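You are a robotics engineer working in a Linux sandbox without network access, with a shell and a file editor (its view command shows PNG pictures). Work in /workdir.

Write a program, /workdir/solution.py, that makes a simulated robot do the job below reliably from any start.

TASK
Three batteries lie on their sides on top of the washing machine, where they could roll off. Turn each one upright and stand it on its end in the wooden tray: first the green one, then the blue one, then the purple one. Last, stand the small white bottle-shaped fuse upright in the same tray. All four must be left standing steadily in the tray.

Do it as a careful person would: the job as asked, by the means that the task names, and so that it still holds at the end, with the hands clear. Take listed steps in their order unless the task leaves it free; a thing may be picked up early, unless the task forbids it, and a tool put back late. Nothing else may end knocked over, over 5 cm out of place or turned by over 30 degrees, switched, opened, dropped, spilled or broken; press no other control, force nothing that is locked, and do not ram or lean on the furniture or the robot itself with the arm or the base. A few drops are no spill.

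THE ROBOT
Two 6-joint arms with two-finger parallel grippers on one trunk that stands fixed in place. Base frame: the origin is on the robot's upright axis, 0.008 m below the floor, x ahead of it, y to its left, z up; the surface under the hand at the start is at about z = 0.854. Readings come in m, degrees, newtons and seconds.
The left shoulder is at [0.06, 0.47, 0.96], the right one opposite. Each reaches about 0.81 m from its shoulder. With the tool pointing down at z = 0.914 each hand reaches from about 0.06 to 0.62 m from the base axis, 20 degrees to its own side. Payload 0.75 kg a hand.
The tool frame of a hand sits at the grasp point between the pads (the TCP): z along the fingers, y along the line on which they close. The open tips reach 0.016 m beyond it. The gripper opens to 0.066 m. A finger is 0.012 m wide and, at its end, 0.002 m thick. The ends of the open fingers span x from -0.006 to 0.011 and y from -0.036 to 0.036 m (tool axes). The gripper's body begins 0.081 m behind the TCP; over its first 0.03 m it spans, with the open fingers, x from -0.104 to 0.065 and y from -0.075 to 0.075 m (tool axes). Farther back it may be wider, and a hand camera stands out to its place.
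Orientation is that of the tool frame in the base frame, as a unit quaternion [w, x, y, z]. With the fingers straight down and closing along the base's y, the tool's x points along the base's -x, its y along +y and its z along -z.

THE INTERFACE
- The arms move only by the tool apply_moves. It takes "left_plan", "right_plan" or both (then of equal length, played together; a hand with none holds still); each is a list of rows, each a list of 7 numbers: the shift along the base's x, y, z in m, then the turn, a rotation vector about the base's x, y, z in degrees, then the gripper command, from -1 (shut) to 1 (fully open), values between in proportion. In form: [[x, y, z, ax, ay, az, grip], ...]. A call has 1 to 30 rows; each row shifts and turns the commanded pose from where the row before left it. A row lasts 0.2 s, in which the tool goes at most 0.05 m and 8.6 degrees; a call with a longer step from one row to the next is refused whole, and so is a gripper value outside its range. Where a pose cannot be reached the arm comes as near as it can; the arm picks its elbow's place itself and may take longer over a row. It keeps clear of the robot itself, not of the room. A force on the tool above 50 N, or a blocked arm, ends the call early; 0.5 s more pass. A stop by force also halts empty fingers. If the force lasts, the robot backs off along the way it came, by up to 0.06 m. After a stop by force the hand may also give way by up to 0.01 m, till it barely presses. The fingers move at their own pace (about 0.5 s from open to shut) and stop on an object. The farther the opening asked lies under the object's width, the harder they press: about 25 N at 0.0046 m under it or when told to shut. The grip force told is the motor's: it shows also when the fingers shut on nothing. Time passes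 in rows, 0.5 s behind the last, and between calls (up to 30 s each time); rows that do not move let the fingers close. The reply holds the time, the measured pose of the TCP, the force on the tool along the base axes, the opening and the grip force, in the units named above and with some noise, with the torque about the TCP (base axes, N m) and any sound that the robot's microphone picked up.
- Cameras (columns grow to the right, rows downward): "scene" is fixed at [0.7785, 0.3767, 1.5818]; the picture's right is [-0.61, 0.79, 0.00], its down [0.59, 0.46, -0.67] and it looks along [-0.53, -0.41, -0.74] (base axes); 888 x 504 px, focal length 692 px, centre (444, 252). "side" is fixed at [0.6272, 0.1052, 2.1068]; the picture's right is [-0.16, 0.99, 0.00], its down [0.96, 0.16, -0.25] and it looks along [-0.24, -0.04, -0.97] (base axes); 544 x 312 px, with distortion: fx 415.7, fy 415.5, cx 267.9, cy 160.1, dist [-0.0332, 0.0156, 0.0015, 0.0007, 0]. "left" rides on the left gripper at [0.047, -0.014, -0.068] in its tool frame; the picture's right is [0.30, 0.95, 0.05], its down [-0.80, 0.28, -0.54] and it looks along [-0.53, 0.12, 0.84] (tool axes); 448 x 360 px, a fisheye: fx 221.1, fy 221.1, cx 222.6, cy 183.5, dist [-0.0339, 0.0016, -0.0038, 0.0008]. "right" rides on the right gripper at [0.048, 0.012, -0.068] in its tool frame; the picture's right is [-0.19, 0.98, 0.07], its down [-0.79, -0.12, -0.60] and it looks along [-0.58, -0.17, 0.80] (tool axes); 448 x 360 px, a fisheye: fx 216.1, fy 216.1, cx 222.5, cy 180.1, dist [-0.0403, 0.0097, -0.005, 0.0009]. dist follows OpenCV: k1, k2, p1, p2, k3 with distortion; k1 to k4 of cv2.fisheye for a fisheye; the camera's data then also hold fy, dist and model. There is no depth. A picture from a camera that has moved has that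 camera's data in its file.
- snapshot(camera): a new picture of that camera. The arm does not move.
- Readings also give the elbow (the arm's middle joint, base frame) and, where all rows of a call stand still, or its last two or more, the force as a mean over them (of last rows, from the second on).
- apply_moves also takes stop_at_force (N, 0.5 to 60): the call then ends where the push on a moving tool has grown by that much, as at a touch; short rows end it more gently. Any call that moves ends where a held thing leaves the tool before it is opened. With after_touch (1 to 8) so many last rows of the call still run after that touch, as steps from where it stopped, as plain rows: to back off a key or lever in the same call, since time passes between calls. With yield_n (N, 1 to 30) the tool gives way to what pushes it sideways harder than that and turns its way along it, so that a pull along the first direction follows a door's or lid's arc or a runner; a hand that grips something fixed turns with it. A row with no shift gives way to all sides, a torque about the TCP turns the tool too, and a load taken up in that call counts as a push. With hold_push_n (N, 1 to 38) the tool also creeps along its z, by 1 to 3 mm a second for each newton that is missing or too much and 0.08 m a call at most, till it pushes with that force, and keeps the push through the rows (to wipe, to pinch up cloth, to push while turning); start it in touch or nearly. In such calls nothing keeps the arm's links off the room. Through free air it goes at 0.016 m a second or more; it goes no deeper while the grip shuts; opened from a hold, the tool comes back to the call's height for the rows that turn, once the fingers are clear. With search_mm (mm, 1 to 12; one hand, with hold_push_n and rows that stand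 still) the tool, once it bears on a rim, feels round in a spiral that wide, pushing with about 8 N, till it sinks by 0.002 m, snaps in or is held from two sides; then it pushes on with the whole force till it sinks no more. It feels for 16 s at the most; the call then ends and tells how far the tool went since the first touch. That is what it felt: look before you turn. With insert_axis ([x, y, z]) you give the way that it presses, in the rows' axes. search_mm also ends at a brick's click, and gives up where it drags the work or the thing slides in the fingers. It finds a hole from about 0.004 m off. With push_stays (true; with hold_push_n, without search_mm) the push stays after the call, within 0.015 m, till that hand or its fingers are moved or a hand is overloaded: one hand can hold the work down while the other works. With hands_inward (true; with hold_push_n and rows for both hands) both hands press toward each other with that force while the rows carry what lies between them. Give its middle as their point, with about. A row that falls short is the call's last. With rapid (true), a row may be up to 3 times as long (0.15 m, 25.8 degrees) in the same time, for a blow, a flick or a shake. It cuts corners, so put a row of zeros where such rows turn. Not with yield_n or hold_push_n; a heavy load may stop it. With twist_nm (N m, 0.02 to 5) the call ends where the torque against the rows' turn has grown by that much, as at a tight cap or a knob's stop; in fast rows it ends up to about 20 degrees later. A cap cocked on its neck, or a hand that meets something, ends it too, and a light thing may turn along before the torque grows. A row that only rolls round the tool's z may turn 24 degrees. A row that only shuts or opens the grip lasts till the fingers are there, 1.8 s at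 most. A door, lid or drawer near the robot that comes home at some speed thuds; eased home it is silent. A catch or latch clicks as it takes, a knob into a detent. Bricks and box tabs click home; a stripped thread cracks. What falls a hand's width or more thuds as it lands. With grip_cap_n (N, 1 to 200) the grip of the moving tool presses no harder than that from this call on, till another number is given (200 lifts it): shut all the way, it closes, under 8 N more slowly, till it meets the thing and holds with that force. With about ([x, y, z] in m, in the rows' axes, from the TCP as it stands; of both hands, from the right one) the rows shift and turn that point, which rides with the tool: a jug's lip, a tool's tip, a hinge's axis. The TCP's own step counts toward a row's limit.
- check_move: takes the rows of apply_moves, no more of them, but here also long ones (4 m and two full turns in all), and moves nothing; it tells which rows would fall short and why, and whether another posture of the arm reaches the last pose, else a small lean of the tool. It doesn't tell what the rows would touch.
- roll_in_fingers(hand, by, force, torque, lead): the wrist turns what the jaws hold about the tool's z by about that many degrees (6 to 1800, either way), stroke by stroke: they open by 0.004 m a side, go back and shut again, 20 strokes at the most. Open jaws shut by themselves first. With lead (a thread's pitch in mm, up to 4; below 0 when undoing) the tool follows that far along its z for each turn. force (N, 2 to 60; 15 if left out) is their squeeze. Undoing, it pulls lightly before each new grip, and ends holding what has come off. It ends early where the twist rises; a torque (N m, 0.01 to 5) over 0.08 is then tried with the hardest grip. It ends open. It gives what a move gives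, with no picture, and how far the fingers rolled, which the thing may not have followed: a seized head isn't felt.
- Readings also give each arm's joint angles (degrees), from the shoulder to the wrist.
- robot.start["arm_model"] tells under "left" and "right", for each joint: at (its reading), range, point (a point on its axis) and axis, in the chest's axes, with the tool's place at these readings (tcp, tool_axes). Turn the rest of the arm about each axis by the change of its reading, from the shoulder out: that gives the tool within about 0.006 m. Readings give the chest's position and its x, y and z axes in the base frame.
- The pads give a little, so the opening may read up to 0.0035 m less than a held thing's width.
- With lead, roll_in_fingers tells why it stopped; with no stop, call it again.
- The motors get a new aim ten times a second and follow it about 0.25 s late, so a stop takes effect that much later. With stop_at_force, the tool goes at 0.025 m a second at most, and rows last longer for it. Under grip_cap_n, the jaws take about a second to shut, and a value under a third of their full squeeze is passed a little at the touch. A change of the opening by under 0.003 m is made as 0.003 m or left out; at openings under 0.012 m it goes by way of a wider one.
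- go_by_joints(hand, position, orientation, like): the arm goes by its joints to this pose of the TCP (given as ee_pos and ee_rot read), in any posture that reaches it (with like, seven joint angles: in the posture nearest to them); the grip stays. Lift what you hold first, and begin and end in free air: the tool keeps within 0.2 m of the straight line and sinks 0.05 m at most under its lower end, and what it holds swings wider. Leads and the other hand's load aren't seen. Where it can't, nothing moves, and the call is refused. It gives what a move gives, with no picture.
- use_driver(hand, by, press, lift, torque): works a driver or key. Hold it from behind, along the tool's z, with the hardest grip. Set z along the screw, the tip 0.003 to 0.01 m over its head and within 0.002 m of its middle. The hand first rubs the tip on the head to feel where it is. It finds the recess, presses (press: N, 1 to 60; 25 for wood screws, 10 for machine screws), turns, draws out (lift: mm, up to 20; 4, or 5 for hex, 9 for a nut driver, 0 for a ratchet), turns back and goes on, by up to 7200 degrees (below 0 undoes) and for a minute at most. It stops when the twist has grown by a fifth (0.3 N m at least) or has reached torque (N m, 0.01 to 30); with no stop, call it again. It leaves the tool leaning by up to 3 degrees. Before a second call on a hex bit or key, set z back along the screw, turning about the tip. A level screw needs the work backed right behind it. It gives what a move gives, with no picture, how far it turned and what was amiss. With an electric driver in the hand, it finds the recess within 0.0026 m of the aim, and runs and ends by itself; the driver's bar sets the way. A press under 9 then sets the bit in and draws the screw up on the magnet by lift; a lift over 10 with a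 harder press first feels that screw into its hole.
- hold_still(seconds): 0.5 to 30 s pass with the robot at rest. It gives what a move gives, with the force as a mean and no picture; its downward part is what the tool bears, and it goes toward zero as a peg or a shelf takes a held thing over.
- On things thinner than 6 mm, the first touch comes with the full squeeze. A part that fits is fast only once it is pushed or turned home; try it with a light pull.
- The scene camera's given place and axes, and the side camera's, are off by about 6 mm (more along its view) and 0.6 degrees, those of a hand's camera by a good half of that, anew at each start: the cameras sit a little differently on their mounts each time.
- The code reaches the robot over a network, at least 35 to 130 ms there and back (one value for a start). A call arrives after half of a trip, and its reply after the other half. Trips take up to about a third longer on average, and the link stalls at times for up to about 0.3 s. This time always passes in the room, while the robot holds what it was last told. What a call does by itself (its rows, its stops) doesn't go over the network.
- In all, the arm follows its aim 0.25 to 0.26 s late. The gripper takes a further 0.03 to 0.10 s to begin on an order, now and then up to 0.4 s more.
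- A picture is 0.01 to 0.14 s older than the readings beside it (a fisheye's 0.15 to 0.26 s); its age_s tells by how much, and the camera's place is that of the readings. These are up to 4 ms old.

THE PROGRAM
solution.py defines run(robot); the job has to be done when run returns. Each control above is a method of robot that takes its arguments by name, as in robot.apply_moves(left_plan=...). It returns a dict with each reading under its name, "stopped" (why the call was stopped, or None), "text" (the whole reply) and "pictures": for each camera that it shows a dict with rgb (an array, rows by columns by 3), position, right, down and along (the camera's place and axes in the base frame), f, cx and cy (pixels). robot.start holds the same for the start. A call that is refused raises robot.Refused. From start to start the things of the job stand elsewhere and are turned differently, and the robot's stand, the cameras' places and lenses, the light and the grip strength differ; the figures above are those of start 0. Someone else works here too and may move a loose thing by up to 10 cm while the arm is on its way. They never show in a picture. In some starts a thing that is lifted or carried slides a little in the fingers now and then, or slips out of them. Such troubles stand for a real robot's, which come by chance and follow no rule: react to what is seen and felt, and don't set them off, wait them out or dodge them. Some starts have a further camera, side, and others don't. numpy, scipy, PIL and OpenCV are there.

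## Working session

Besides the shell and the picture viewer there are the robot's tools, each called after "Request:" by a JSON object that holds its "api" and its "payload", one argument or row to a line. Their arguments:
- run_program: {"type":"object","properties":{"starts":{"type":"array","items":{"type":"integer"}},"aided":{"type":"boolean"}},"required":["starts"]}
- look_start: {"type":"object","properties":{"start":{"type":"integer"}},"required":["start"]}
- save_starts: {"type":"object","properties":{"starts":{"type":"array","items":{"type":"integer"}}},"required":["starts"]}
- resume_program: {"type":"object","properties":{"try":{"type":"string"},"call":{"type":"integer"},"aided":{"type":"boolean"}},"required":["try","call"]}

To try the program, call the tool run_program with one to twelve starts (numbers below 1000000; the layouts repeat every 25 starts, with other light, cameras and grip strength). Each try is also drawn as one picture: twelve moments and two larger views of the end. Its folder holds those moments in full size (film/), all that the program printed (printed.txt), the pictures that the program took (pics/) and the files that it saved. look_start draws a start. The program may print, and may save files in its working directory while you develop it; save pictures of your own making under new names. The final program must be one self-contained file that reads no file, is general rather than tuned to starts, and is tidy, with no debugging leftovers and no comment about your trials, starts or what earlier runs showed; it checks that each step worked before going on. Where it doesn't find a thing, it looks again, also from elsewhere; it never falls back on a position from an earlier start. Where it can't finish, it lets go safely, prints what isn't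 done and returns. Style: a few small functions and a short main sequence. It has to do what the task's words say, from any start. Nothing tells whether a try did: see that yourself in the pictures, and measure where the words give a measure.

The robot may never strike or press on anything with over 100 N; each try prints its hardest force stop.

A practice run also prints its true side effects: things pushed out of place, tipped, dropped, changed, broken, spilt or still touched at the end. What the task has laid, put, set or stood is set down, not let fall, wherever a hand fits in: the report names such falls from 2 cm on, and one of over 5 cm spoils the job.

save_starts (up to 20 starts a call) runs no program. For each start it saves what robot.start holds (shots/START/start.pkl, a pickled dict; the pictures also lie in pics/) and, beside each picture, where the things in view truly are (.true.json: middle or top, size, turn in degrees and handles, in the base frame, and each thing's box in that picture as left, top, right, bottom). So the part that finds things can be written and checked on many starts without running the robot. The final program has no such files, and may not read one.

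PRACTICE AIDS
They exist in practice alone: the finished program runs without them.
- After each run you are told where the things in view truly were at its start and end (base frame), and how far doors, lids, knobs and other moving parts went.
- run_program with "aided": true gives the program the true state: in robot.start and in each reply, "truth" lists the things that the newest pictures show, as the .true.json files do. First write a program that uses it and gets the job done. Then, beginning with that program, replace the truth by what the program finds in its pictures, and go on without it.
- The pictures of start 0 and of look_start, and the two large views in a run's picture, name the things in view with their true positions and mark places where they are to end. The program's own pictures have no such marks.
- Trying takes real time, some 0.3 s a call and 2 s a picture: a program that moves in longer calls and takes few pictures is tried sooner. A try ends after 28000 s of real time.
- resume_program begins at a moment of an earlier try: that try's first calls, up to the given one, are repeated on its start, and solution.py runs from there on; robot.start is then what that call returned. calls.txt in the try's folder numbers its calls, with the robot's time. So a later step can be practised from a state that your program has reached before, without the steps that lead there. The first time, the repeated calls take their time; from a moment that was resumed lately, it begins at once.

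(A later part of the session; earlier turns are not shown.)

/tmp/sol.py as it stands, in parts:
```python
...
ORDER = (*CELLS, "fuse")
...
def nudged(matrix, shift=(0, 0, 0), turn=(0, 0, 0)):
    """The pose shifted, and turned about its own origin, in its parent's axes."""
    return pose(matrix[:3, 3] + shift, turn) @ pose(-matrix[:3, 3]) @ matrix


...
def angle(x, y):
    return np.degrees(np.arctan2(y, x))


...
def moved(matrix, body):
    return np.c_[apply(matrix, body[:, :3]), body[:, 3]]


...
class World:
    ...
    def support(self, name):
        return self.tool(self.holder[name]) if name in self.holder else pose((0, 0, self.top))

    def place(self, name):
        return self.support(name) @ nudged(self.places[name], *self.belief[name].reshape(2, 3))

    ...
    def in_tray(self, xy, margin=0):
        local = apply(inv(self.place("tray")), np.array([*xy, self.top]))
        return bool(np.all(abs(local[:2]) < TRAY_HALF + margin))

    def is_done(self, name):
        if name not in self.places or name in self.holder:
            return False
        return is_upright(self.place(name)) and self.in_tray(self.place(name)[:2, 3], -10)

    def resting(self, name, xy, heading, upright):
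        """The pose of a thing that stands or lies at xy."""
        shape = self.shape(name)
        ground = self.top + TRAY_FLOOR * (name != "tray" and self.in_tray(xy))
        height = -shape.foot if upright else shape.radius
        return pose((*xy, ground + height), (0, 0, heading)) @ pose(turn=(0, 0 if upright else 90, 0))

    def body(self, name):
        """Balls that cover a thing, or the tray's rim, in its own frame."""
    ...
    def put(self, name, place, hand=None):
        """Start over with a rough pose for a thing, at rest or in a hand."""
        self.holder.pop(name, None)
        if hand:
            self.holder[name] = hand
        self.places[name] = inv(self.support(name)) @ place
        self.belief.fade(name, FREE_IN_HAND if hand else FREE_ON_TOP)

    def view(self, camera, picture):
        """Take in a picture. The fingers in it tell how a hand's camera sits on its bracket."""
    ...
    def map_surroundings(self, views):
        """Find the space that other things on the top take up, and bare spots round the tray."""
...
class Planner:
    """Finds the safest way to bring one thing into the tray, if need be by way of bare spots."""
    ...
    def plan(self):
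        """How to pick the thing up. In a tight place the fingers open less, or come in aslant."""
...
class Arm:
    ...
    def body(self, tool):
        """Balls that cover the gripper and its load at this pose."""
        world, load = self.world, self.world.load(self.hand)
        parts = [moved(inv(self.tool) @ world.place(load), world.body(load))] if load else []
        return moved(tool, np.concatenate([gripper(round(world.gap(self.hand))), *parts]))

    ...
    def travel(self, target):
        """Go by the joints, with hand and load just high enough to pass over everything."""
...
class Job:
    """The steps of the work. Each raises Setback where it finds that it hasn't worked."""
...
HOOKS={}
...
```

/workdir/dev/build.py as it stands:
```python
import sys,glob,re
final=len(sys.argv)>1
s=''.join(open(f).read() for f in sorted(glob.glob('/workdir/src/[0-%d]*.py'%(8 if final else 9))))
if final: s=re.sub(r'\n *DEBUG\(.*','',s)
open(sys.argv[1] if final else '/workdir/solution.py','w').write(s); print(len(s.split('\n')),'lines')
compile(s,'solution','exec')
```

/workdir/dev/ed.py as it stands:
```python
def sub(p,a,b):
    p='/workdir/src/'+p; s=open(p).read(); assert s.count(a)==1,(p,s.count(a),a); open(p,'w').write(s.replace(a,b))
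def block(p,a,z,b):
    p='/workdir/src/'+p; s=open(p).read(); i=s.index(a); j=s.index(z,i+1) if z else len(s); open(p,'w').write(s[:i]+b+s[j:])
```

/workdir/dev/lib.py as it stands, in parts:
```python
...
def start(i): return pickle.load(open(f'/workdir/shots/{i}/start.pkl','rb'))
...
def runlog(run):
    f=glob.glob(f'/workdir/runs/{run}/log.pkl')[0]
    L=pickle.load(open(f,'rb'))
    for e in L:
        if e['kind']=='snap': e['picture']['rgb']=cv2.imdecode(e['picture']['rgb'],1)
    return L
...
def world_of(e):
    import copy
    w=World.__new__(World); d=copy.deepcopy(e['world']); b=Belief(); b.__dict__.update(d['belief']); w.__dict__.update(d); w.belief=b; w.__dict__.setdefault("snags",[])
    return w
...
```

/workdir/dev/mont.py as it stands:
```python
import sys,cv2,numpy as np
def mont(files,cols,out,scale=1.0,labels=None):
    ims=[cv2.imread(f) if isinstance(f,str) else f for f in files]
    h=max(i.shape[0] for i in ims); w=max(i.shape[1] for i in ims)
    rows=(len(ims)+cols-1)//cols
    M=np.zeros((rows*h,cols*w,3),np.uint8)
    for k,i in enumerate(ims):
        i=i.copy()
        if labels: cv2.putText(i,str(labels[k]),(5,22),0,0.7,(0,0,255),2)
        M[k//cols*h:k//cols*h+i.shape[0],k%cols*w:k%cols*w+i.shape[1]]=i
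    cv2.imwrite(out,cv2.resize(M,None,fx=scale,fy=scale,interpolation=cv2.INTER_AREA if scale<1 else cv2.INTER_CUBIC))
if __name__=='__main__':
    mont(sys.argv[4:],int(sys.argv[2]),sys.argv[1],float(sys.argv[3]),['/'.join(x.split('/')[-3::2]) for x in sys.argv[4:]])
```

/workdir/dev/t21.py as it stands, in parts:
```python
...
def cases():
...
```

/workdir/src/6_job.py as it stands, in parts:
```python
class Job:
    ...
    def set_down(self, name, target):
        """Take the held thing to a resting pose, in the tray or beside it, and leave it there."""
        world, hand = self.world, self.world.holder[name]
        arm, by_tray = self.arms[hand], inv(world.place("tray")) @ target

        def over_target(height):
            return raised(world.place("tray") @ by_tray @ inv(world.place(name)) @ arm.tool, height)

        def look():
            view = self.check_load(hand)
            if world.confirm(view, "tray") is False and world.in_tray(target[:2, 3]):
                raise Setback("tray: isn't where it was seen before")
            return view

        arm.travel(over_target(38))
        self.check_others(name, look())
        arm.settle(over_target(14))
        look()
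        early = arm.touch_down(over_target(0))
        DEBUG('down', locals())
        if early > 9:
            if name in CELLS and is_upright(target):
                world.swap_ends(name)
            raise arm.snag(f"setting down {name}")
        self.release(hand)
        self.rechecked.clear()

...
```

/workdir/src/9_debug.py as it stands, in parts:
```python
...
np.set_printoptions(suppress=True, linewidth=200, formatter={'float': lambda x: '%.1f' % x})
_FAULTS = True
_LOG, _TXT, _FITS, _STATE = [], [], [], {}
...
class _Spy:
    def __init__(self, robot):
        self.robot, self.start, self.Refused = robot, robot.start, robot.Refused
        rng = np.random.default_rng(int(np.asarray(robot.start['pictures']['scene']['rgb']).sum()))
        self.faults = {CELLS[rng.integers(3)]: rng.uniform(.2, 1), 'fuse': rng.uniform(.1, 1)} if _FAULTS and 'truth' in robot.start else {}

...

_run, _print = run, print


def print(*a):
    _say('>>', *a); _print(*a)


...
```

```bash
cd /workdir/dev && python3 - <<'E'
from ed import *
sub('9_debug.py','_FAULTS = True','_FAULTS = False\n_TRAY_FAULT = True')
sub('9_debug.py','''_run, _print = run, print
''','''_run, _print, _pick = run, print, Job.pick


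def _faulty_pick(self, name, move):
    _pick(self, name, move)
    w = self.world
    if _TRAY_FAULT and 'truth' in self.robot.start and name != 'green' and not _STATE.get(('tf', name)) and w.in_tray(_STATE['target'][:2, 3]):
        _STATE['tf', name] = True
        rng = np.random.default_rng(int(w.reading['time'] * 10))
        a = rng.uniform(0, 2 * np.pi); r = rng.uniform(12, 95); t = w.place('tray'); turn = rng.uniform(-15, 15)
        m = nudged(t, (r * np.cos(a), r * np.sin(a), 0), (0, 0, turn)) @ inv(t)
        for n in [n for n in ORDER if w.is_done(n)] + ['tray']: w.places[n] = inv(w.support(n)) @ m @ w.support(n) @ w.places[n]
        print('TEST SHIFT', name, round(r), round(turn))


Job.pick = _faulty_pick
''')
E
cd .. && python3 dev/build.py
```

```text
1214 lines
```

Request:
{"api": "run_program", "payload": {
  "starts": [40,41,42,44,46,48],
  "aided": true
}}

```text
start 40: the program ran to its end; ended at 271 s after 184 calls; force stops 0; side effects: none; picture: runs/016_start40/film.png
truly, at the start (base frame, m): rechargeable cell middle [0.385, 0.178, 0.86], turned 53.0 degrees; peg tray top [0.561, 0.083, 0.856], turned -94.0 degrees; rechargeable cell middle [0.397, 0.05, 0.86], turned -172.0 degrees; rechargeable cell middle [0.375, 0.253, 0.86], turned 57.0 degrees; bottle fuse middle [0.432, -0.107, 0.874], turned -158.0 degrees; washing machine power button middle [0.307, -0.136, 0.807], slid to -0.0 (shut 0.0, open 0.003); washing machine start button middle [0.306, -0.176, 0.807], slid to -0.0 (shut 0.0, open 0.003); washing machine program dial middle [0.304, 0.096, 0.804], turned to -24.0 degrees (shut -120.0, open 120.0); soap drawer middle [0.41, 0.277, 0.785], slid to 0.0 (shut 0.0, open 0.19); peg tray middle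 [0.561, 0.083, 0.865], turned -94.0 degrees; box of plasters middle [0.647, 0.304, 0.905], turned -30.0 degrees
truly, at the end (base frame, m): rechargeable cell middle [0.626, 0.111, 0.881], turned 98.0 degrees; peg tray top [0.561, 0.083, 0.856], turned -93.0 degrees; rechargeable cell middle [0.617, 0.049, 0.881], turned 70.0 degrees; rechargeable cell middle [0.563, 0.115, 0.881], turned 20.0 degrees; bottle fuse middle [0.559, 0.055, 0.878], turned 167.0 degrees; washing machine start button middle [0.306, -0.176, 0.807], slid to -0.0 (shut 0.0, open 0.003); washing machine power button middle [0.307, -0.136, 0.807], slid to -0.0 (shut 0.0, open 0.003); soap drawer middle [0.41, 0.277, 0.785], slid to 0.0 (shut 0.0, open 0.19); dryer water tank middle [0.443, -0.427, 0.796], turned -91.0 degrees; washing machine program dial middle [0.304, 0.096, 0.804], turned to -24.0 degrees (shut -120.0, open 120.0); box of plasters middle [0.647, 0.304, 0.905], turned -30.0 degrees; peg tray middle [0.561, 0.083, 0.865], turned -93.0 degrees; tumble dryer program dial middle [0.279, -0.634, 0.801], turned to -100.0 degrees (shut -100.0, open 100.0)
truly, parts that move: washing machine power button slides from 0 (shut) to 3 (open) mm: -0 at the start, -0 to -0 on the way, -0 at the end; washing machine start button slides from 0 (shut) to 3 (open) mm: -0 at the start, -0 to -0 on the way, -0 at the end; washing machine program dial turns from -120 (shut) to 120 (open) degrees: -24 at the start, -24 to -24 on the way, -24 at the end; soap drawer slides from 0 (shut) to 190 (open) mm: 0 at the start, 0 to 0 on the way, 0 at the end; tumble dryer program dial turns from -100 (shut) to 100 (open) degrees: -100 at the start, -100 to -100 on the way, -100 at the end; washing machine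 door turns from 0 (shut) to 125 (open) degrees: 0 at the start, 0 to 0 on the way, 0 at the end
TEST SHIFT blue 58 -8
Setback - tray: isn't where it was seen before
TEST SHIFT purple 32 -2
Setback - tray: seems to have been moved
TEST SHIFT fuse 87 8
Setback - tray: isn't where it was seen before

start 41: the program ran to its end; ended at 383 s after 251 calls; force stops 0; side effects: none; picture: runs/016_start41/film.png
truly, at the start (base frame, m): rechargeable cell middle [0.38, 0.285, 0.856], turned -114.0 degrees; peg tray top [0.548, 0.091, 0.853], turned -75.0 degrees; recycling stand middle [-1.978, -1.609, 0.353], turned -85.0 degrees; rechargeable cell middle [0.386, -0.053, 0.856], turned 130.0 degrees; rechargeable cell middle [0.372, 0.165, 0.856], turned -56.0 degrees; bottle fuse middle [0.514, -0.03, 0.87], turned -128.0 degrees; washing machine power button middle [0.312, -0.137, 0.803], slid to -0.0 (shut 0.0, open 0.003); washing machine start button middle [0.315, -0.177, 0.803], slid to -0.0 (shut 0.0, open 0.003); soap drawer middle [0.381, 0.282, 0.781], slid to 0.0 (shut 0.0, open 0.19); washing machine program dial middle [0.29, 0.094, 0.8], turned to -24.0 degrees (shut -120.0, open 120.0); peg tray middle [0.548, 0.091, 0.862], turned -75.0 degrees; lid middle [0.752, -0.093, 1.039], turned 18.0 degrees; furniture polish can middle [0.752, -0.093, 0.947], turned 18.0 degrees; dryer water tank middle [0.455, -0.423, 0.792], turned -88.0 degrees
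truly, at the end (base frame, m): rechargeable cell middle [0.613, 0.076, 0.878], turned -79.0 degrees; peg tray top [0.548, 0.091, 0.853], turned -75.0 degrees; recycling stand middle [-1.978, -1.609, 0.353], turned -85.0 degrees; rechargeable cell middle [0.599, 0.138, 0.878], turned 31.0 degrees; rechargeable cell middle [0.541, 0.122, 0.878], turned 11.0 degrees; bottle fuse middle [0.557, 0.062, 0.874], turned -141.0 degrees; washing machine start button middle [0.315, -0.177, 0.803], slid to -0.0 (shut 0.0, open 0.003); soap drawer middle [0.381, 0.282, 0.781], slid to 0.0 (shut 0.0, open 0.19); washing machine power button middle [0.312, -0.137, 0.803], slid to -0.0 (shut 0.0, open 0.003); dryer water tank middle [0.455, -0.423, 0.792], turned -88.0 degrees; washing machine program dial middle [0.29, 0.094, 0.8], turned to -24.0 degrees (shut -120.0, open 120.0); peg tray middle [0.548, 0.091, 0.862], turned -75.0 degrees; tumble dryer program dial middle [0.325, -0.636, 0.797], turned to -100.0 degrees (shut -100.0, open 100.0)
truly, parts that move: washing machine power button slides from 0 (shut) to 3 (open) mm: -0 at the start, -0 to -0 on the way, -0 at the end; washing machine start button slides from 0 (shut) to 3 (open) mm: -0 at the start, -0 to -0 on the way, -0 at the end; soap drawer slides from 0 (shut) to 190 (open) mm: 0 at the start, 0 to 0 on the way, 0 at the end; washing machine program dial turns from -120 (shut) to 120 (open) degrees: -24 at the start, -24 to -24 on the way, -24 at the end; tumble dryer program dial turns from -100 (shut) to 100 (open) degrees: -100 at the start, -100 to -100 on the way, -100 at the end; washing machine door turns from 0 (shut) to 125 (open) degrees: 0 at the start, 0 to 0 on the way, 0 at the end
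Setback - green: isn't where it was seen before
TEST SHIFT blue 83 9
Setback - tray: isn't where it was seen before
TEST SHIFT purple 37 5
Setback - tray: seems to have been moved
TEST SHIFT fuse 35 -5
Setback - tray: isn't where it was seen before

start 42: the program ran to its end; ended at 266 s after 176 calls; force stops 0; side effects: none; picture: runs/016_start42/film.png
truly, at the start (base frame, m): rechargeable cell middle [0.39, 0.11, 0.845], turned -175.0 degrees; peg tray top [0.594, 0.041, 0.841], turned -100.0 degrees; rechargeable cell middle [0.459, 0.294, 0.845], turned -70.0 degrees; rechargeable cell middle [0.448, 0.084, 0.845], turned 149.0 degrees; bottle fuse middle [0.436, -0.036, 0.859], turned -114.0 degrees; lid middle [0.625, 0.238, 1.027], turned 120.0 degrees; furniture polish can middle [0.625, 0.238, 0.935], turned 120.0 degrees; washing machine power button middle [0.302, -0.134, 0.792], slid to -0.0 (shut 0.0, open 0.003); washing machine start button middle [0.297, -0.174, 0.792], slid to -0.0 (shut 0.0, open 0.003); soap drawer middle [0.446, 0.265, 0.77], slid to 0.0 (shut 0.0, open 0.19); washing machine program dial middle [0.322, 0.097, 0.789], turned to -24.0 degrees (shut -120.0, open 120.0); peg tray middle [0.594, 0.041, 0.85], turned -100.0 degrees
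truly, at the end (base frame, m): rechargeable cell middle [0.659, 0.059, 0.866], turned 79.0 degrees; peg tray top [0.594, 0.041, 0.841], turned -100.0 degrees; rechargeable cell middle [0.599, 0.071, 0.866], turned 85.0 degrees; rechargeable cell middle [0.547, 0.085, 0.866], turned 90.0 degrees; bottle fuse middle [0.534, 0.019, 0.863], turned -122.0 degrees; washing machine start button middle [0.297, -0.174, 0.792], slid to -0.0 (shut 0.0, open 0.003); washing machine power button middle [0.302, -0.134, 0.792], slid to -0.0 (shut 0.0, open 0.003); dryer water tank middle [0.407, -0.438, 0.781], turned -97.0 degrees; soap drawer middle [0.446, 0.265, 0.77], slid to 0.0 (shut 0.0, open 0.19); washing machine program dial middle [0.322, 0.097, 0.789], turned to -24.0 degrees (shut -120.0, open 120.0); lid middle [0.625, 0.238, 1.027], turned 120.0 degrees; furniture polish can middle [0.625, 0.238, 0.935], turned 120.0 degrees; tumble dryer program dial middle [0.223, -0.627, 0.786], turned to -100.0 degrees (shut -100.0, open 100.0); peg tray middle [0.594, 0.041, 0.85], turned -100.0 degrees
truly, parts that move: washing machine power button slides from 0 (shut) to 3 (open) mm: -0 at the start, -0 to -0 on the way, -0 at the end; washing machine start button slides from 0 (shut) to 3 (open) mm: -0 at the start, -0 to -0 on the way, -0 at the end; soap drawer slides from 0 (shut) to 190 (open) mm: 0 at the start, 0 to 0 on the way, 0 at the end; washing machine program dial turns from -120 (shut) to 120 (open) degrees: -24 at the start, -24 to -24 on the way, -24 at the end; tumble dryer program dial turns from -100 (shut) to 100 (open) degrees: -100 at the start, -100 to -100 on the way, -100 at the end; washing machine door turns from 0 (shut) to 125 (open) degrees: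 0 at the start, 0 to 0 on the way, 0 at the end
TEST SHIFT blue 63 -8
Setback - tray: isn't where it was seen before
TEST SHIFT purple 16 -1
TEST SHIFT fuse 16 13
Setback - tray: isn't where it was seen before

start 44: the program ran to its end; ended at 426 s after 272 calls; force stops 0; side effects: none; picture: runs/016_start44/film.png
truly, at the start (base frame, m): rechargeable cell middle [0.381, 0.137, 0.856], turned -134.0 degrees; peg tray top [0.551, 0.036, 0.853], turned -91.0 degrees; recycling stand middle [-2.2, -1.315, 0.353], turned -93.0 degrees; rechargeable cell middle [0.389, -0.124, 0.856], turned -5.0 degrees; rechargeable cell middle [0.496, 0.243, 0.856], turned -102.0 degrees; bottle fuse middle [0.429, -0.118, 0.87], turned -148.0 degrees; washing machine power button middle [0.268, -0.165, 0.803], slid to -0.0 (shut 0.0, open 0.003); washing machine start button middle [0.266, -0.205, 0.803], slid to -0.0 (shut 0.0, open 0.003); washing machine program dial middle [0.278, 0.067, 0.8], turned to -24.0 degrees (shut -120.0, open 120.0); soap drawer middle [0.392, 0.241, 0.781], slid to 0.0 (shut 0.0, open 0.19); peg tray middle [0.551, 0.036, 0.861], turned -91.0 degrees
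truly, at the end (base frame, m): rechargeable cell middle [0.611, 0.008, 0.878], turned 20.0 degrees; peg tray top [0.551, 0.036, 0.853], turned -91.0 degrees; recycling stand middle [-2.2, -1.315, 0.353], turned -93.0 degrees; rechargeable cell middle [0.553, 0.066, 0.878], turned 92.0 degrees; rechargeable cell middle [0.612, 0.066, 0.878], turned 98.0 degrees; bottle fuse middle [0.491, 0.006, 0.874], turned -148.0 degrees; washing machine start button middle [0.266, -0.205, 0.803], slid to -0.0 (shut 0.0, open 0.003); washing machine power button middle [0.268, -0.165, 0.803], slid to -0.0 (shut 0.0, open 0.003); soap drawer middle [0.392, 0.241, 0.781], slid to 0.0 (shut 0.0, open 0.19); dryer water tank middle [0.389, -0.463, 0.792], turned -94.0 degrees; washing machine program dial middle [0.278, 0.067, 0.8], turned to -24.0 degrees (shut -120.0, open 120.0); peg tray middle [0.551, 0.036, 0.861], turned -91.0 degrees; tumble dryer program dial middle [0.214, -0.661, 0.797], turned to -100.0 degrees (shut -100.0, open 100.0)
truly, parts that move: washing machine power button slides from 0 (shut) to 3 (open) mm: -0 at the start, -0 to -0 on the way, -0 at the end; washing machine start button slides from 0 (shut) to 3 (open) mm: -0 at the start, -0 to -0 on the way, -0 at the end; washing machine program dial turns from -120 (shut) to 120 (open) degrees: -24 at the start, -24 to -24 on the way, -24 at the end; soap drawer slides from 0 (shut) to 190 (open) mm: 0 at the start, 0 to 0 on the way, 0 at the end; tumble dryer program dial turns from -100 (shut) to 100 (open) degrees: -100 at the start, -100 to -100 on the way, -100 at the end; washing machine door turns from 0 (shut) to 125 (open) degrees: 0 at the start, 0 to 0 on the way, 0 at the end
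Setback - the left arm was stopped: stopped in row 7 (left hand): the held thing left the tool; the commanded pose is now the measured one
TEST SHIFT blue 49 13
Setback - tray: isn't where it was seen before
TEST SHIFT purple 82 -2
Setback - tray: isn't where it was seen before
TEST SHIFT fuse 16 -9
Setback - tray: isn't where it was seen before

start 46: the program ran to its end; ended at 396 s after 259 calls; force stops 0; side effects: none; picture: runs/016_start46/film.png
truly, at the start (base frame, m): rechargeable cell middle [0.374, 0.054, 0.855], turned 111.0 degrees; peg tray top [0.527, 0.049, 0.852], turned -92.0 degrees; rechargeable cell middle [0.411, -0.123, 0.855], turned -74.0 degrees; rechargeable cell middle [0.44, 0.205, 0.855], turned 81.0 degrees; bottle fuse middle [0.356, -0.015, 0.869], turned -158.0 degrees; washing machine power button middle [0.285, -0.163, 0.802], slid to -0.0 (shut 0.0, open 0.003); washing machine program dial middle [0.272, 0.069, 0.799], turned to -24.0 degrees (shut -120.0, open 120.0); washing machine start button middle [0.286, -0.203, 0.802], slid to -0.0 (shut 0.0, open 0.003); soap drawer middle [0.369, 0.254, 0.78], slid to 0.0 (shut 0.0, open 0.19); peg tray middle [0.527, 0.049, 0.861], turned -92.0 degrees; dryer water tank middle [0.434, -0.448, 0.791], turned -88.0 degrees
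truly, at the end (base frame, m): rechargeable cell middle [0.587, 0.022, 0.877], turned 73.0 degrees; peg tray top [0.528, 0.052, 0.852], turned -92.0 degrees; rechargeable cell middle [0.468, 0.081, 0.877], turned -2.0 degrees; rechargeable cell middle [0.59, 0.08, 0.877], turned 11.0 degrees; bottle fuse middle [0.53, 0.081, 0.873], turned 120.0 degrees; washing machine start button middle [0.286, -0.203, 0.802], slid to -0.0 (shut 0.0, open 0.003); soap drawer middle [0.369, 0.254, 0.78], slid to 0.0 (shut 0.0, open 0.19); washing machine power button middle [0.285, -0.163, 0.802], slid to -0.0 (shut 0.0, open 0.003); dryer water tank middle [0.434, -0.448, 0.791], turned -88.0 degrees; washing machine program dial middle [0.272, 0.069, 0.799], turned to -24.0 degrees (shut -120.0, open 120.0); peg tray middle [0.528, 0.052, 0.861], turned -92.0 degrees; tumble dryer program dial middle [0.28, -0.662, 0.796], turned to -100.0 degrees (shut -100.0, open 100.0)
truly, parts that move: washing machine power button slides from 0 (shut) to 3 (open) mm: -0 at the start, -0 to -0 on the way, -0 at the end; washing machine program dial turns from -120 (shut) to 120 (open) degrees: -24 at the start, -24 to -24 on the way, -24 at the end; washing machine start button slides from 0 (shut) to 3 (open) mm: -0 at the start, -0 to -0 on the way, -0 at the end; soap drawer slides from 0 (shut) to 190 (open) mm: 0 at the start, 0 to 0 on the way, 0 at the end; tumble dryer program dial turns from -100 (shut) to 100 (open) degrees: -100 at the start, -100 to -100 on the way, -100 at the end; washing machine door turns from 0 (shut) to 125 (open) degrees: 0 at the start, 0 to 0 on the way, 0 at the end
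TEST SHIFT blue 29 -12
Setback - tray: isn't where it was seen before
TEST SHIFT purple 34 1
Setback - tray: isn't where it was seen before
TEST SHIFT fuse 52 -3
Setback - tray: isn't where it was seen before
Setback - blue: isn't where it was seen before

start 48: the program ran to its end; ended at 391 s after 261 calls; force stops 0; side effects: none; picture: runs/016_start48/film.png
truly, at the start (base frame, m): rechargeable cell middle [0.425, -0.054, 0.852], turned 6.0 degrees; peg tray top [0.571, -0.026, 0.849], turned -80.0 degrees; recycling stand middle [-2.194, -1.296, 0.349], turned -94.0 degrees; rechargeable cell middle [0.52, 0.152, 0.852], turned 74.0 degrees; rechargeable cell middle [0.439, 0.229, 0.852], turned -4.0 degrees; bottle fuse middle [0.436, -0.182, 0.866], turned -55.0 degrees; washing machine program dial middle [0.316, 0.027, 0.796], turned to -24.0 degrees (shut -120.0, open 120.0); washing machine power button middle [0.301, -0.205, 0.799], slid to -0.0 (shut 0.0, open 0.003); soap drawer middle [0.435, 0.198, 0.777], slid to 0.0 (shut 0.0, open 0.19); washing machine start button middle [0.297, -0.245, 0.799], slid to -0.0 (shut 0.0, open 0.003); peg tray middle [0.571, -0.026, 0.858], turned -80.0 degrees; beaker middle [0.686, 0.184, 0.893], turned -153.0 degrees
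truly, at the end (base frame, m): rechargeable cell middle [0.623, 0.016, 0.874], turned -105.0 degrees; peg tray top [0.571, -0.026, 0.849], turned -80.0 degrees; recycling stand middle [-2.194, -1.296, 0.349], turned -94.0 degrees; rechargeable cell middle [0.567, 0.004, 0.874], turned 21.0 degrees; rechargeable cell middle [0.508, -0.003, 0.874], turned -1.0 degrees; bottle fuse middle [0.519, -0.066, 0.87], turned -163.0 degrees; washing machine start button middle [0.297, -0.245, 0.799], slid to -0.0 (shut 0.0, open 0.003); washing machine power button middle [0.301, -0.205, 0.799], slid to -0.0 (shut 0.0, open 0.003); soap drawer middle [0.435, 0.198, 0.777], slid to 0.0 (shut 0.0, open 0.19); dryer water tank middle [0.414, -0.506, 0.788], turned -95.0 degrees; washing machine program dial middle [0.316, 0.027, 0.796], turned to -24.0 degrees (shut -120.0, open 120.0); peg tray middle [0.571, -0.026, 0.858], turned -80.0 degrees; beaker middle [0.686, 0.184, 0.893], turned -153.0 degrees
truly, parts that move: washing machine program dial turns from -120 (shut) to 120 (open) degrees: -24 at the start, -24 to -24 on the way, -24 at the end; washing machine power button slides from 0 (shut) to 3 (open) mm: -0 at the start, -0 to -0 on the way, -0 at the end; soap drawer slides from 0 (shut) to 190 (open) mm: 0 at the start, 0 to 0 on the way, 0 at the end; washing machine start button slides from 0 (shut) to 3 (open) mm: -0 at the start, -0 to -0 on the way, -0 at the end; washing machine door turns from 0 (shut) to 125 (open) degrees: 0 at the start, 0 to 0 on the way, 0 at the end
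Setback - green: isn't where it was seen before
TEST SHIFT blue 17 -14
Setback - tray: isn't where it was seen before
TEST SHIFT purple 64 2
Setback - tray: isn't where it was seen before
TEST SHIFT fuse 30 -10
Setback - tray: isn't where it was seen before
```

```bash
cd /workdir/dev && for r in 016_start44 012_start124; do grep -B7 -A1 "^>>.*left the tool" ../runs/$r/trace.txt | grep -v "^#.*\(scene\|side\)" | cut -c1-160; done; python3 - <<'E'
from lib import *
for r in ('016_start44','012_start124','015_start116'):
    L=[e for e in runlog(r) if e['kind']=='move']
    for i,e in enumerate(L):
        if e['reply']['stopped']:
            h=list(e['args'])[0][:-5]
            for x in L[i-1:i+1]: print(r,len(x['args'][h+'_plan']),x['reply']['time'],x['reply'][h+'_ee_pos'],x['reply'][h+'_finger_gap'],x['reply'][h+'_gripper_force'])
E
sed -n '/TEST SHIFT fuse/,$p' ../runs/016_start46/trace.txt | grep -v "^#.*\(scene\|side\)\|rows\|level\|offsets" | cut -c1-250
```

```text
    pick/settle l rows 1 err [-0.7 -0.7 0.4] [-0.1 0.1 0.1]
    gap 13.3
#22 t=84 left check_load
    in hand [-13.1 -0.0 15.2] pivot 105.1 skew 0.2 gap 13.3 at [383.1 134.2 857.8] tilt 90.0
    set_down/travel/rise_to l rows 5 err [0.9 1.4 -1.3] [0.0 0.1 -0.1]
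    travel level max 38
    !! ['stopped in row 7 (left hand): the held thing left the tool; the commanded pose is now the measured one']
>> Setback - the left arm was stopped: stopped in row 7 (left hand): the held thing left the tool; the commanded pose is now the measured one
    survey/park/rise_to l rows 6 err [0.0 -2.4 3.3] [-0.8 -0.3 -0.6]
    pick/settle l rows 3 err [-0.9 0.4 -0.2] [-0.1 0.0 -0.3]
    gap 13.6
#22 t=78 left check_load gre 23/23
    in hand [12.4 -0.1 19.8] pivot -127.0 skew 0.0 gap 13.6 at [378.0 82.6 850.6] tilt 89.2
    set_down/travel/rise_to l rows 5 err [0.1 0.5 -4.3] [0.2 0.2 -0.5]
    travel level max 43
    !! ['stopped in row 5 (left hand): the held thing left the tool; the commanded pose is now the measured one']
>> Setback - the left arm was stopped: stopped in row 5 (left hand): the held thing left the tool; the commanded pose is now the measured one
    survey/park/rise_to l rows 7 err [-1.2 -0.9 3.5] [-0.2 -0.1 -0.6]
016_start44 7 94.5 [0.3742, 0.1472, 0.8891] 0.0133 32.6
016_start44 10 96.9 [0.3526, 0.0726, 0.9004] 0.0 24.5
012_start124 7 81.2 [0.3714, 0.1078, 0.8755] 0.0136 22.8
012_start124 27 83.2 [0.4102, 0.0944, 0.8822] 0.0 18.2
015_start116 3 145.6 [0.553, 0.297, 0.8788] 0.0133 32.7
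015_start116 7 149.3 [0.5515, 0.2973, 0.9038] 0.0 26.2
>> TEST SHIFT fuse 52 -3
#76 t=226 left check_load fus 11/15
    in hand [3.8 -0.1 16.6] pivot -149.4 skew 0.1 gap 20.7 at [359.4 -12.9 864.5] tilt 0.8
#77 t=232 left set_down/check_load fus 19/28
    in hand [4.1 -0.0 17.3] pivot -150.5 skew 0.1 gap 20.7 at [534.0 27.6 906.8] tilt 3.5 tra 30/103 tra 37/103
>> Setback - tray: isn't where it was seen before
#80 t=232 left survey
#81 t=232 right survey fin 33/35 fin 32/33 tra 81/91 tra 107/121 tra 69/88 tra 90/110 gre 0/48 gre 42/48 gre 27/36 blu 26/31(-1.5-1.9) blu 26/48 blu 0/15 pur 0/48 pur 24/48 pur 0/48
SURVEY top 848.7 tray [530.9 51.7] 178U s0.0 green [589.5 21.9] 161U s6.0 blue [549.8 7.8] -14 s0.4 purple [594.3 79.7] -30U s12.9 fuse [535.1 27.0] 26U s0.0 missing ['purple'] clutter 158 spots 57
#82 t=232 left check_load fus 20/28
    in hand [4.1 -0.1 17.6] pivot -150.5 skew -0.0 gap 20.7 at [535.0 26.8 907.5] tilt 3.4
#83 t=236 left set_down/check_load fus 24/29
    in hand [3.9 0.0 17.9] pivot -151.9 skew -0.1 gap 20.7 at [530.1 83.2 905.5] tilt 1.2 tra 82/103
#86 t=242 left set_down/check_load fus 5/26
    in hand [3.9 0.0 17.9] pivot -151.9 skew -0.1 gap 20.7 at [533.5 80.2 884.3] tilt 0.4 tra 82/96
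    early -0.3
#87 t=247 left set_down
#90 t=259 left survey fin 25/25 fin 32/35
#91 t=259 right survey fin 33/35 fin 32/33 tra 145/160 tra 160/160 tra 150/160 tra 89/110 gre 19/48 gre 0/48 gre 27/48 gre 24/34 blu 45/48(+1.5+2.4) blu 41/48(+1.5+2.0) blu 42/48(+1.5+1.8) pur 0/48 pur 0/48 pur 31/41 pur 33/48 fus 33/48 fus 46/48 fus
SURVEY top 848.8 tray [530.7 51.8] 178U s0.0 green [590.3 21.3] -175U s6.0 blue [550.5 5.8] -16 s1.7 purple [593.4 79.9] -50U s12.9 fuse [531.3 81.3] -80U s0.0 missing [] clutter 158 spots 57
MOVE blue left cost 68 tilt 33 -> [358.0 234.0] open 24
#92 t=274 left pick fin 32/32 fin 19/27
#95 t=281 left pick blu 31/34(+1.5+0.4)
    gap 13.6
#96 t=286 left check_load
    in hand [-4.9 0.0 16.2] pivot -57.0 skew -0.2 gap 13.6 at [550.4 5.6 859.6] tilt 90.0
#97 t=301 left set_down/check_load blu 20/20
    in hand [-4.8 -0.1 16.7] pivot -56.5 skew -0.3 gap 13.6 at [359.6 230.2 898.0] tilt 88.6 tra 70/91
#100 t=306 left set_down/check_load blu 21/21
    in hand [-5.1 -0.1 16.8] pivot -57.2 skew -0.4 gap 13.6 at [359.0 232.0 873.3] tilt 89.1 tra 62/81
    early -1.0
#101 t=314 left set_down
#104 t=325 left survey fin 24/25 fin 32/34
#105 t=325 right survey fin 33/35 fin 32/33 tra 141/160 tra 159/160 tra 150/160 tra 92/111 gre 15/48 gre 0/48 gre 28/48 gre 24/34 blu 39/48(+0.7+2.6) blu 41/48(+1.3+2.0) blu 38/48(+1.7+1.2) pur 0/48 pur 0/48 pur 28/41 pur 33/48 fus 36/48 fus 47/48 fu
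SURVEY top 848.7 tray [531.6 54.5] 179U s0.0 green [590.8 23.5] -147U s6.0 blue [360.8 235.4] 30 s4.3 purple [594.4 82.6] -59U s12.9 fuse [532.2 83.8] -82U s0.0 missing [] clutter 157 spots 60
MOVE blue left cost 8 tilt -42 -> [472.0 86.0]T open 27
#106 t=332 left pick fin 32/32 fin 21/22
>> Setback - blue: isn't where it was seen before
#111 t=339 left survey fin 25/25 fin 32/34
#112 t=339 right survey fin 33/35 fin 32/33 tra 138/160 tra 160/160 tra 150/160 tra 92/111 gre 15/48 gre 0/48 gre 27/48 gre 24/34 blu 40/48(+1.4+2.4) blu 41/48(+0.9+2.2) blu 48/48(+1.9+1.5) pur 0/48 pur 0/48 pur 30/42 pur 33/48 fus 37/48 fus 46/48 fu
SURVEY top 848.8 tray [531.6 54.6] 179U s0.0 green [591.0 24.2] -135U s6.0 blue [414.7 194.9] 27 s1.8 purple [594.3 82.5] -70U s12.9 fuse [532.2 83.7] -94U s0.0 missing [] clutter 158 spots 60
MOVE blue left cost 9 tilt -36 -> [472.0 86.0]T open 27
#113 t=346 left pick fin 31/31 fin 32/36
#116 t=350 left pick blu 40/48(+1.5+1.6)
    gap 13.6
#117 t=354 left check_load blu 32/33
    in hand [11.2 0.1 18.7] pivot -128.0 skew -0.1 gap 13.6 at [413.9 195.4 855.0] tilt 88.2
#118 t=362 left set_down/check_load blu 27/27
    in hand [11.2 0.1 19.2] pivot -129.4 skew -0.1 gap 13.6 at [473.5 84.9 914.1] tilt 2.2 tra 80/121
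#121 t=367 left set_down/check_load blu 27/27
    in hand [10.9 0.1 20.0] pivot -130.2 skew -0.2 gap 13.6 at [473.2 87.6 884.4] tilt 0.8 tra 78/97
    early 0.3
#122 t=371 left set_down
#125 t=381 left survey fin 27/27 fin 32/34
#126 t=381 right survey fin 33/35 fin 31/33 tra 137/160 tra 159/160 tra 150/160 tra 92/111 gre 12/48 gre 0/48 gre 22/48 gre 25/36 pur 0/48 pur 0/48 pur 28/43 pur 33/48 fus 35/48 fus 46/48 fus 29/39 fus 33/48
SURVEY top 848.7 tray [531.5 54.7] 179U s0.0 green [591.4 24.6] -122U s6.0 blue [473.6 84.5] -67U s3.9 purple [594.5 82.7] -69U s12.9 fuse [532.1 83.9] -91U s0.0 missing ['blue'] clutter 159 spots 60
#127 t=388 left survey fin 32/32 fin 28/32 blu 14/42
#128 t=392 left survey fin 27/28 fin 31/34 blu 25/35
```

```bash
cd /workdir/dev && python3 - <<'E'
from ed import *
sub('6_job.py','''        arm, by_tray = self.arms[hand], inv(world.place("tray")) @ target
''','''        arm, by_tray = self.arms[hand], inv(world.place("tray")) @ target
        into_tray = world.in_tray(target[:2, 3])
''')
sub('6_job.py','is False and world.in_tray(target[:2, 3]):','is False and into_tray:')
sub('6_job.py','arm.travel(over_target(38))','arm.travel(over_target(58 if into_tray else 38))')
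E
cat > t26.py <<'E'
from t21 import *
import time
P={}; HOOKS['plan']=lambda l:P.update(c=l['total'].min()); HOOKS['target']=lambda l:P.update(t=l['target'])
def gapof(w,n,others):
    b=moved(w.place(n),w.body(n)); o=np.concatenate([moved(w.place(m),w.body(m)) for m in others])
    return np.min(cdist(b[:,:2],o[:,:2])-b[:,3:]-o[:,3])
C=[c for c in cases() if c[2]==14]
if sys.argv[1]=='stat':
    seen={}
    for run,i,k,S,e in C:
        w=world_of(e); seen[i%25]=[(gapof(w,n,['tray']),gapof(w,n,[m for m in ORDER if m!=n]),*w.place(n)[:2,3],*(w.place(n)-w.place('tray'))[:2,3]) for n in ORDER]
    a=np.array(list(seen.values())); print(len(a))
    for k,t in enumerate(('tray gap','other gap','x','y','dx','dy')): print(t,'cells',np.sort(a[:,:3,k].ravel())[[0,1,2,3,4,-2,-1]],'fuse',np.sort(a[:,3,k])[[0,1,2,3,-2,-1]])
    sys.exit()
rng=np.random.default_rng(int(sys.argv[1])); t0=time.time(); N=bad=0; costs=[]
while time.time()-t0<float(sys.argv[2]):
    run,i,k,S,e=C[rng.integers(len(C))]; w=world_of(e); V=[w.view(x['camera'],x['picture']) for x in S]; w.map_surroundings(V)
    front=min(w.place(n)[0,3] for n in ORDER)
    for n in ORDER: del w.places[n]
    for j,n in enumerate(ORDER):
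        while True:
            xy=np.array([rng.uniform(front-10,.5*w.place('tray')[0,3]+290),w.place('tray')[1,3]+(rng.uniform(-210,-60) if n=='fuse' else rng.uniform(-190,270))])
            w.put(n,w.resting(n,xy,rng.uniform(0,360),n=='fuse'))
            if not w.in_tray(xy) and gapof(w,n,['tray'])>float(sys.argv[3]) and (j==0 or gapof(w,n,ORDER[:j])>float(sys.argv[3])): break
    N+=1
    for n in ORDER:
        for step in range(5):
            info='%s %s at %s h%.0f traygap %.0f gap %.0f'%(run,n,w.place(n)[:2,3],angle(*w.place(n)[:2,2]),gapof(w,n,['tray']),gapof(w,n,[m for m in ORDER if m!=n]))
            try: Planner(w,n).plan()
            except Setback: print('FAIL',step,info,flush=True); bad+=1; del w.places[n]; break
            if step==0:
                costs.append(P['c'])
                if P['c']>35: print('tight %.0f'%P['c'],info,flush=True)
            w.put(n,P['t'])
            if w.is_done(n): break
        else: print('LOOP',info); bad+=1
print(N,'layouts',bad,'bad',np.percentile(costs,[50,90,99]))
E
python3 t26.py stat
```

```text
25
tray gap cells [ 18.0  19.0  20.5  21.1  23.6 190.3 198.2] fuse [ 16.5  16.8  22.9  24.1 116.9 124.5]
other gap cells [ 20.4  20.6  20.6  24.4  24.4 153.8 167.7] fuse [ 20.4  24.7  26.6  28.0 158.9 167.7]
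x cells [318.7 330.4 338.7 340.1 344.6 524.4 553.7] fuse [350.6 352.5 359.1 365.4 564.8 625.2]
y cells [-193.9 -176.9 -159.6 -120.0 -115.8 297.8 350.4] fuse [-184.4 -180.7 -173.1 -166.0 -12.8  -0.7]
dx cells [-203.4 -198.8 -195.5 -194.9 -190.3 -51.0 -22.3] fuse [-180.7 -170.7 -169.0 -160.4   3.7  27.8]
dy cells [-171.5 -154.6 -146.2 -137.7 -135.1 265.7 267.7] fuse [-189.8 -174.8 -156.4 -153.7 -51.1 -42.3]
```

```bash
cd /workdir/dev && export OMP_NUM_THREADS=1 OPENBLAS_NUM_THREADS=1 && (python3 t26.py 1 520 15 > /tmp/a0 2>&1 & python3 t26.py 2 520 15 > /tmp/a1 2>&1; wait); cat /tmp/a0 /tmp/a1
```

```text
tight 47 013_start26 purple at [517.7 287.4] h81 traygap 141 gap 232
37 layouts 0 bad [ 11.3  16.2  26.9]
42 layouts 0 bad [ 11.2  15.9  23.7]
```

```bash
cd /workdir/dev && python3 - <<'E'
from ed import *
sub('9_debug.py','_TRAY_FAULT = True','_TRAY_FAULT = False\n_NO_SIDE = True')
sub('9_debug.py','''        rng = np.random.default_rng(int(np.asarray(robot.start''','''        if _NO_SIDE and 'truth' in robot.start: self.start = dict(robot.start, pictures={c: p for c, p in robot.start['pictures'].items() if c != 'side'})
        rng = np.random.default_rng(int(np.asarray(robot.start''')
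E
cd .. && python3 dev/build.py
```

```text
1217 lines
```

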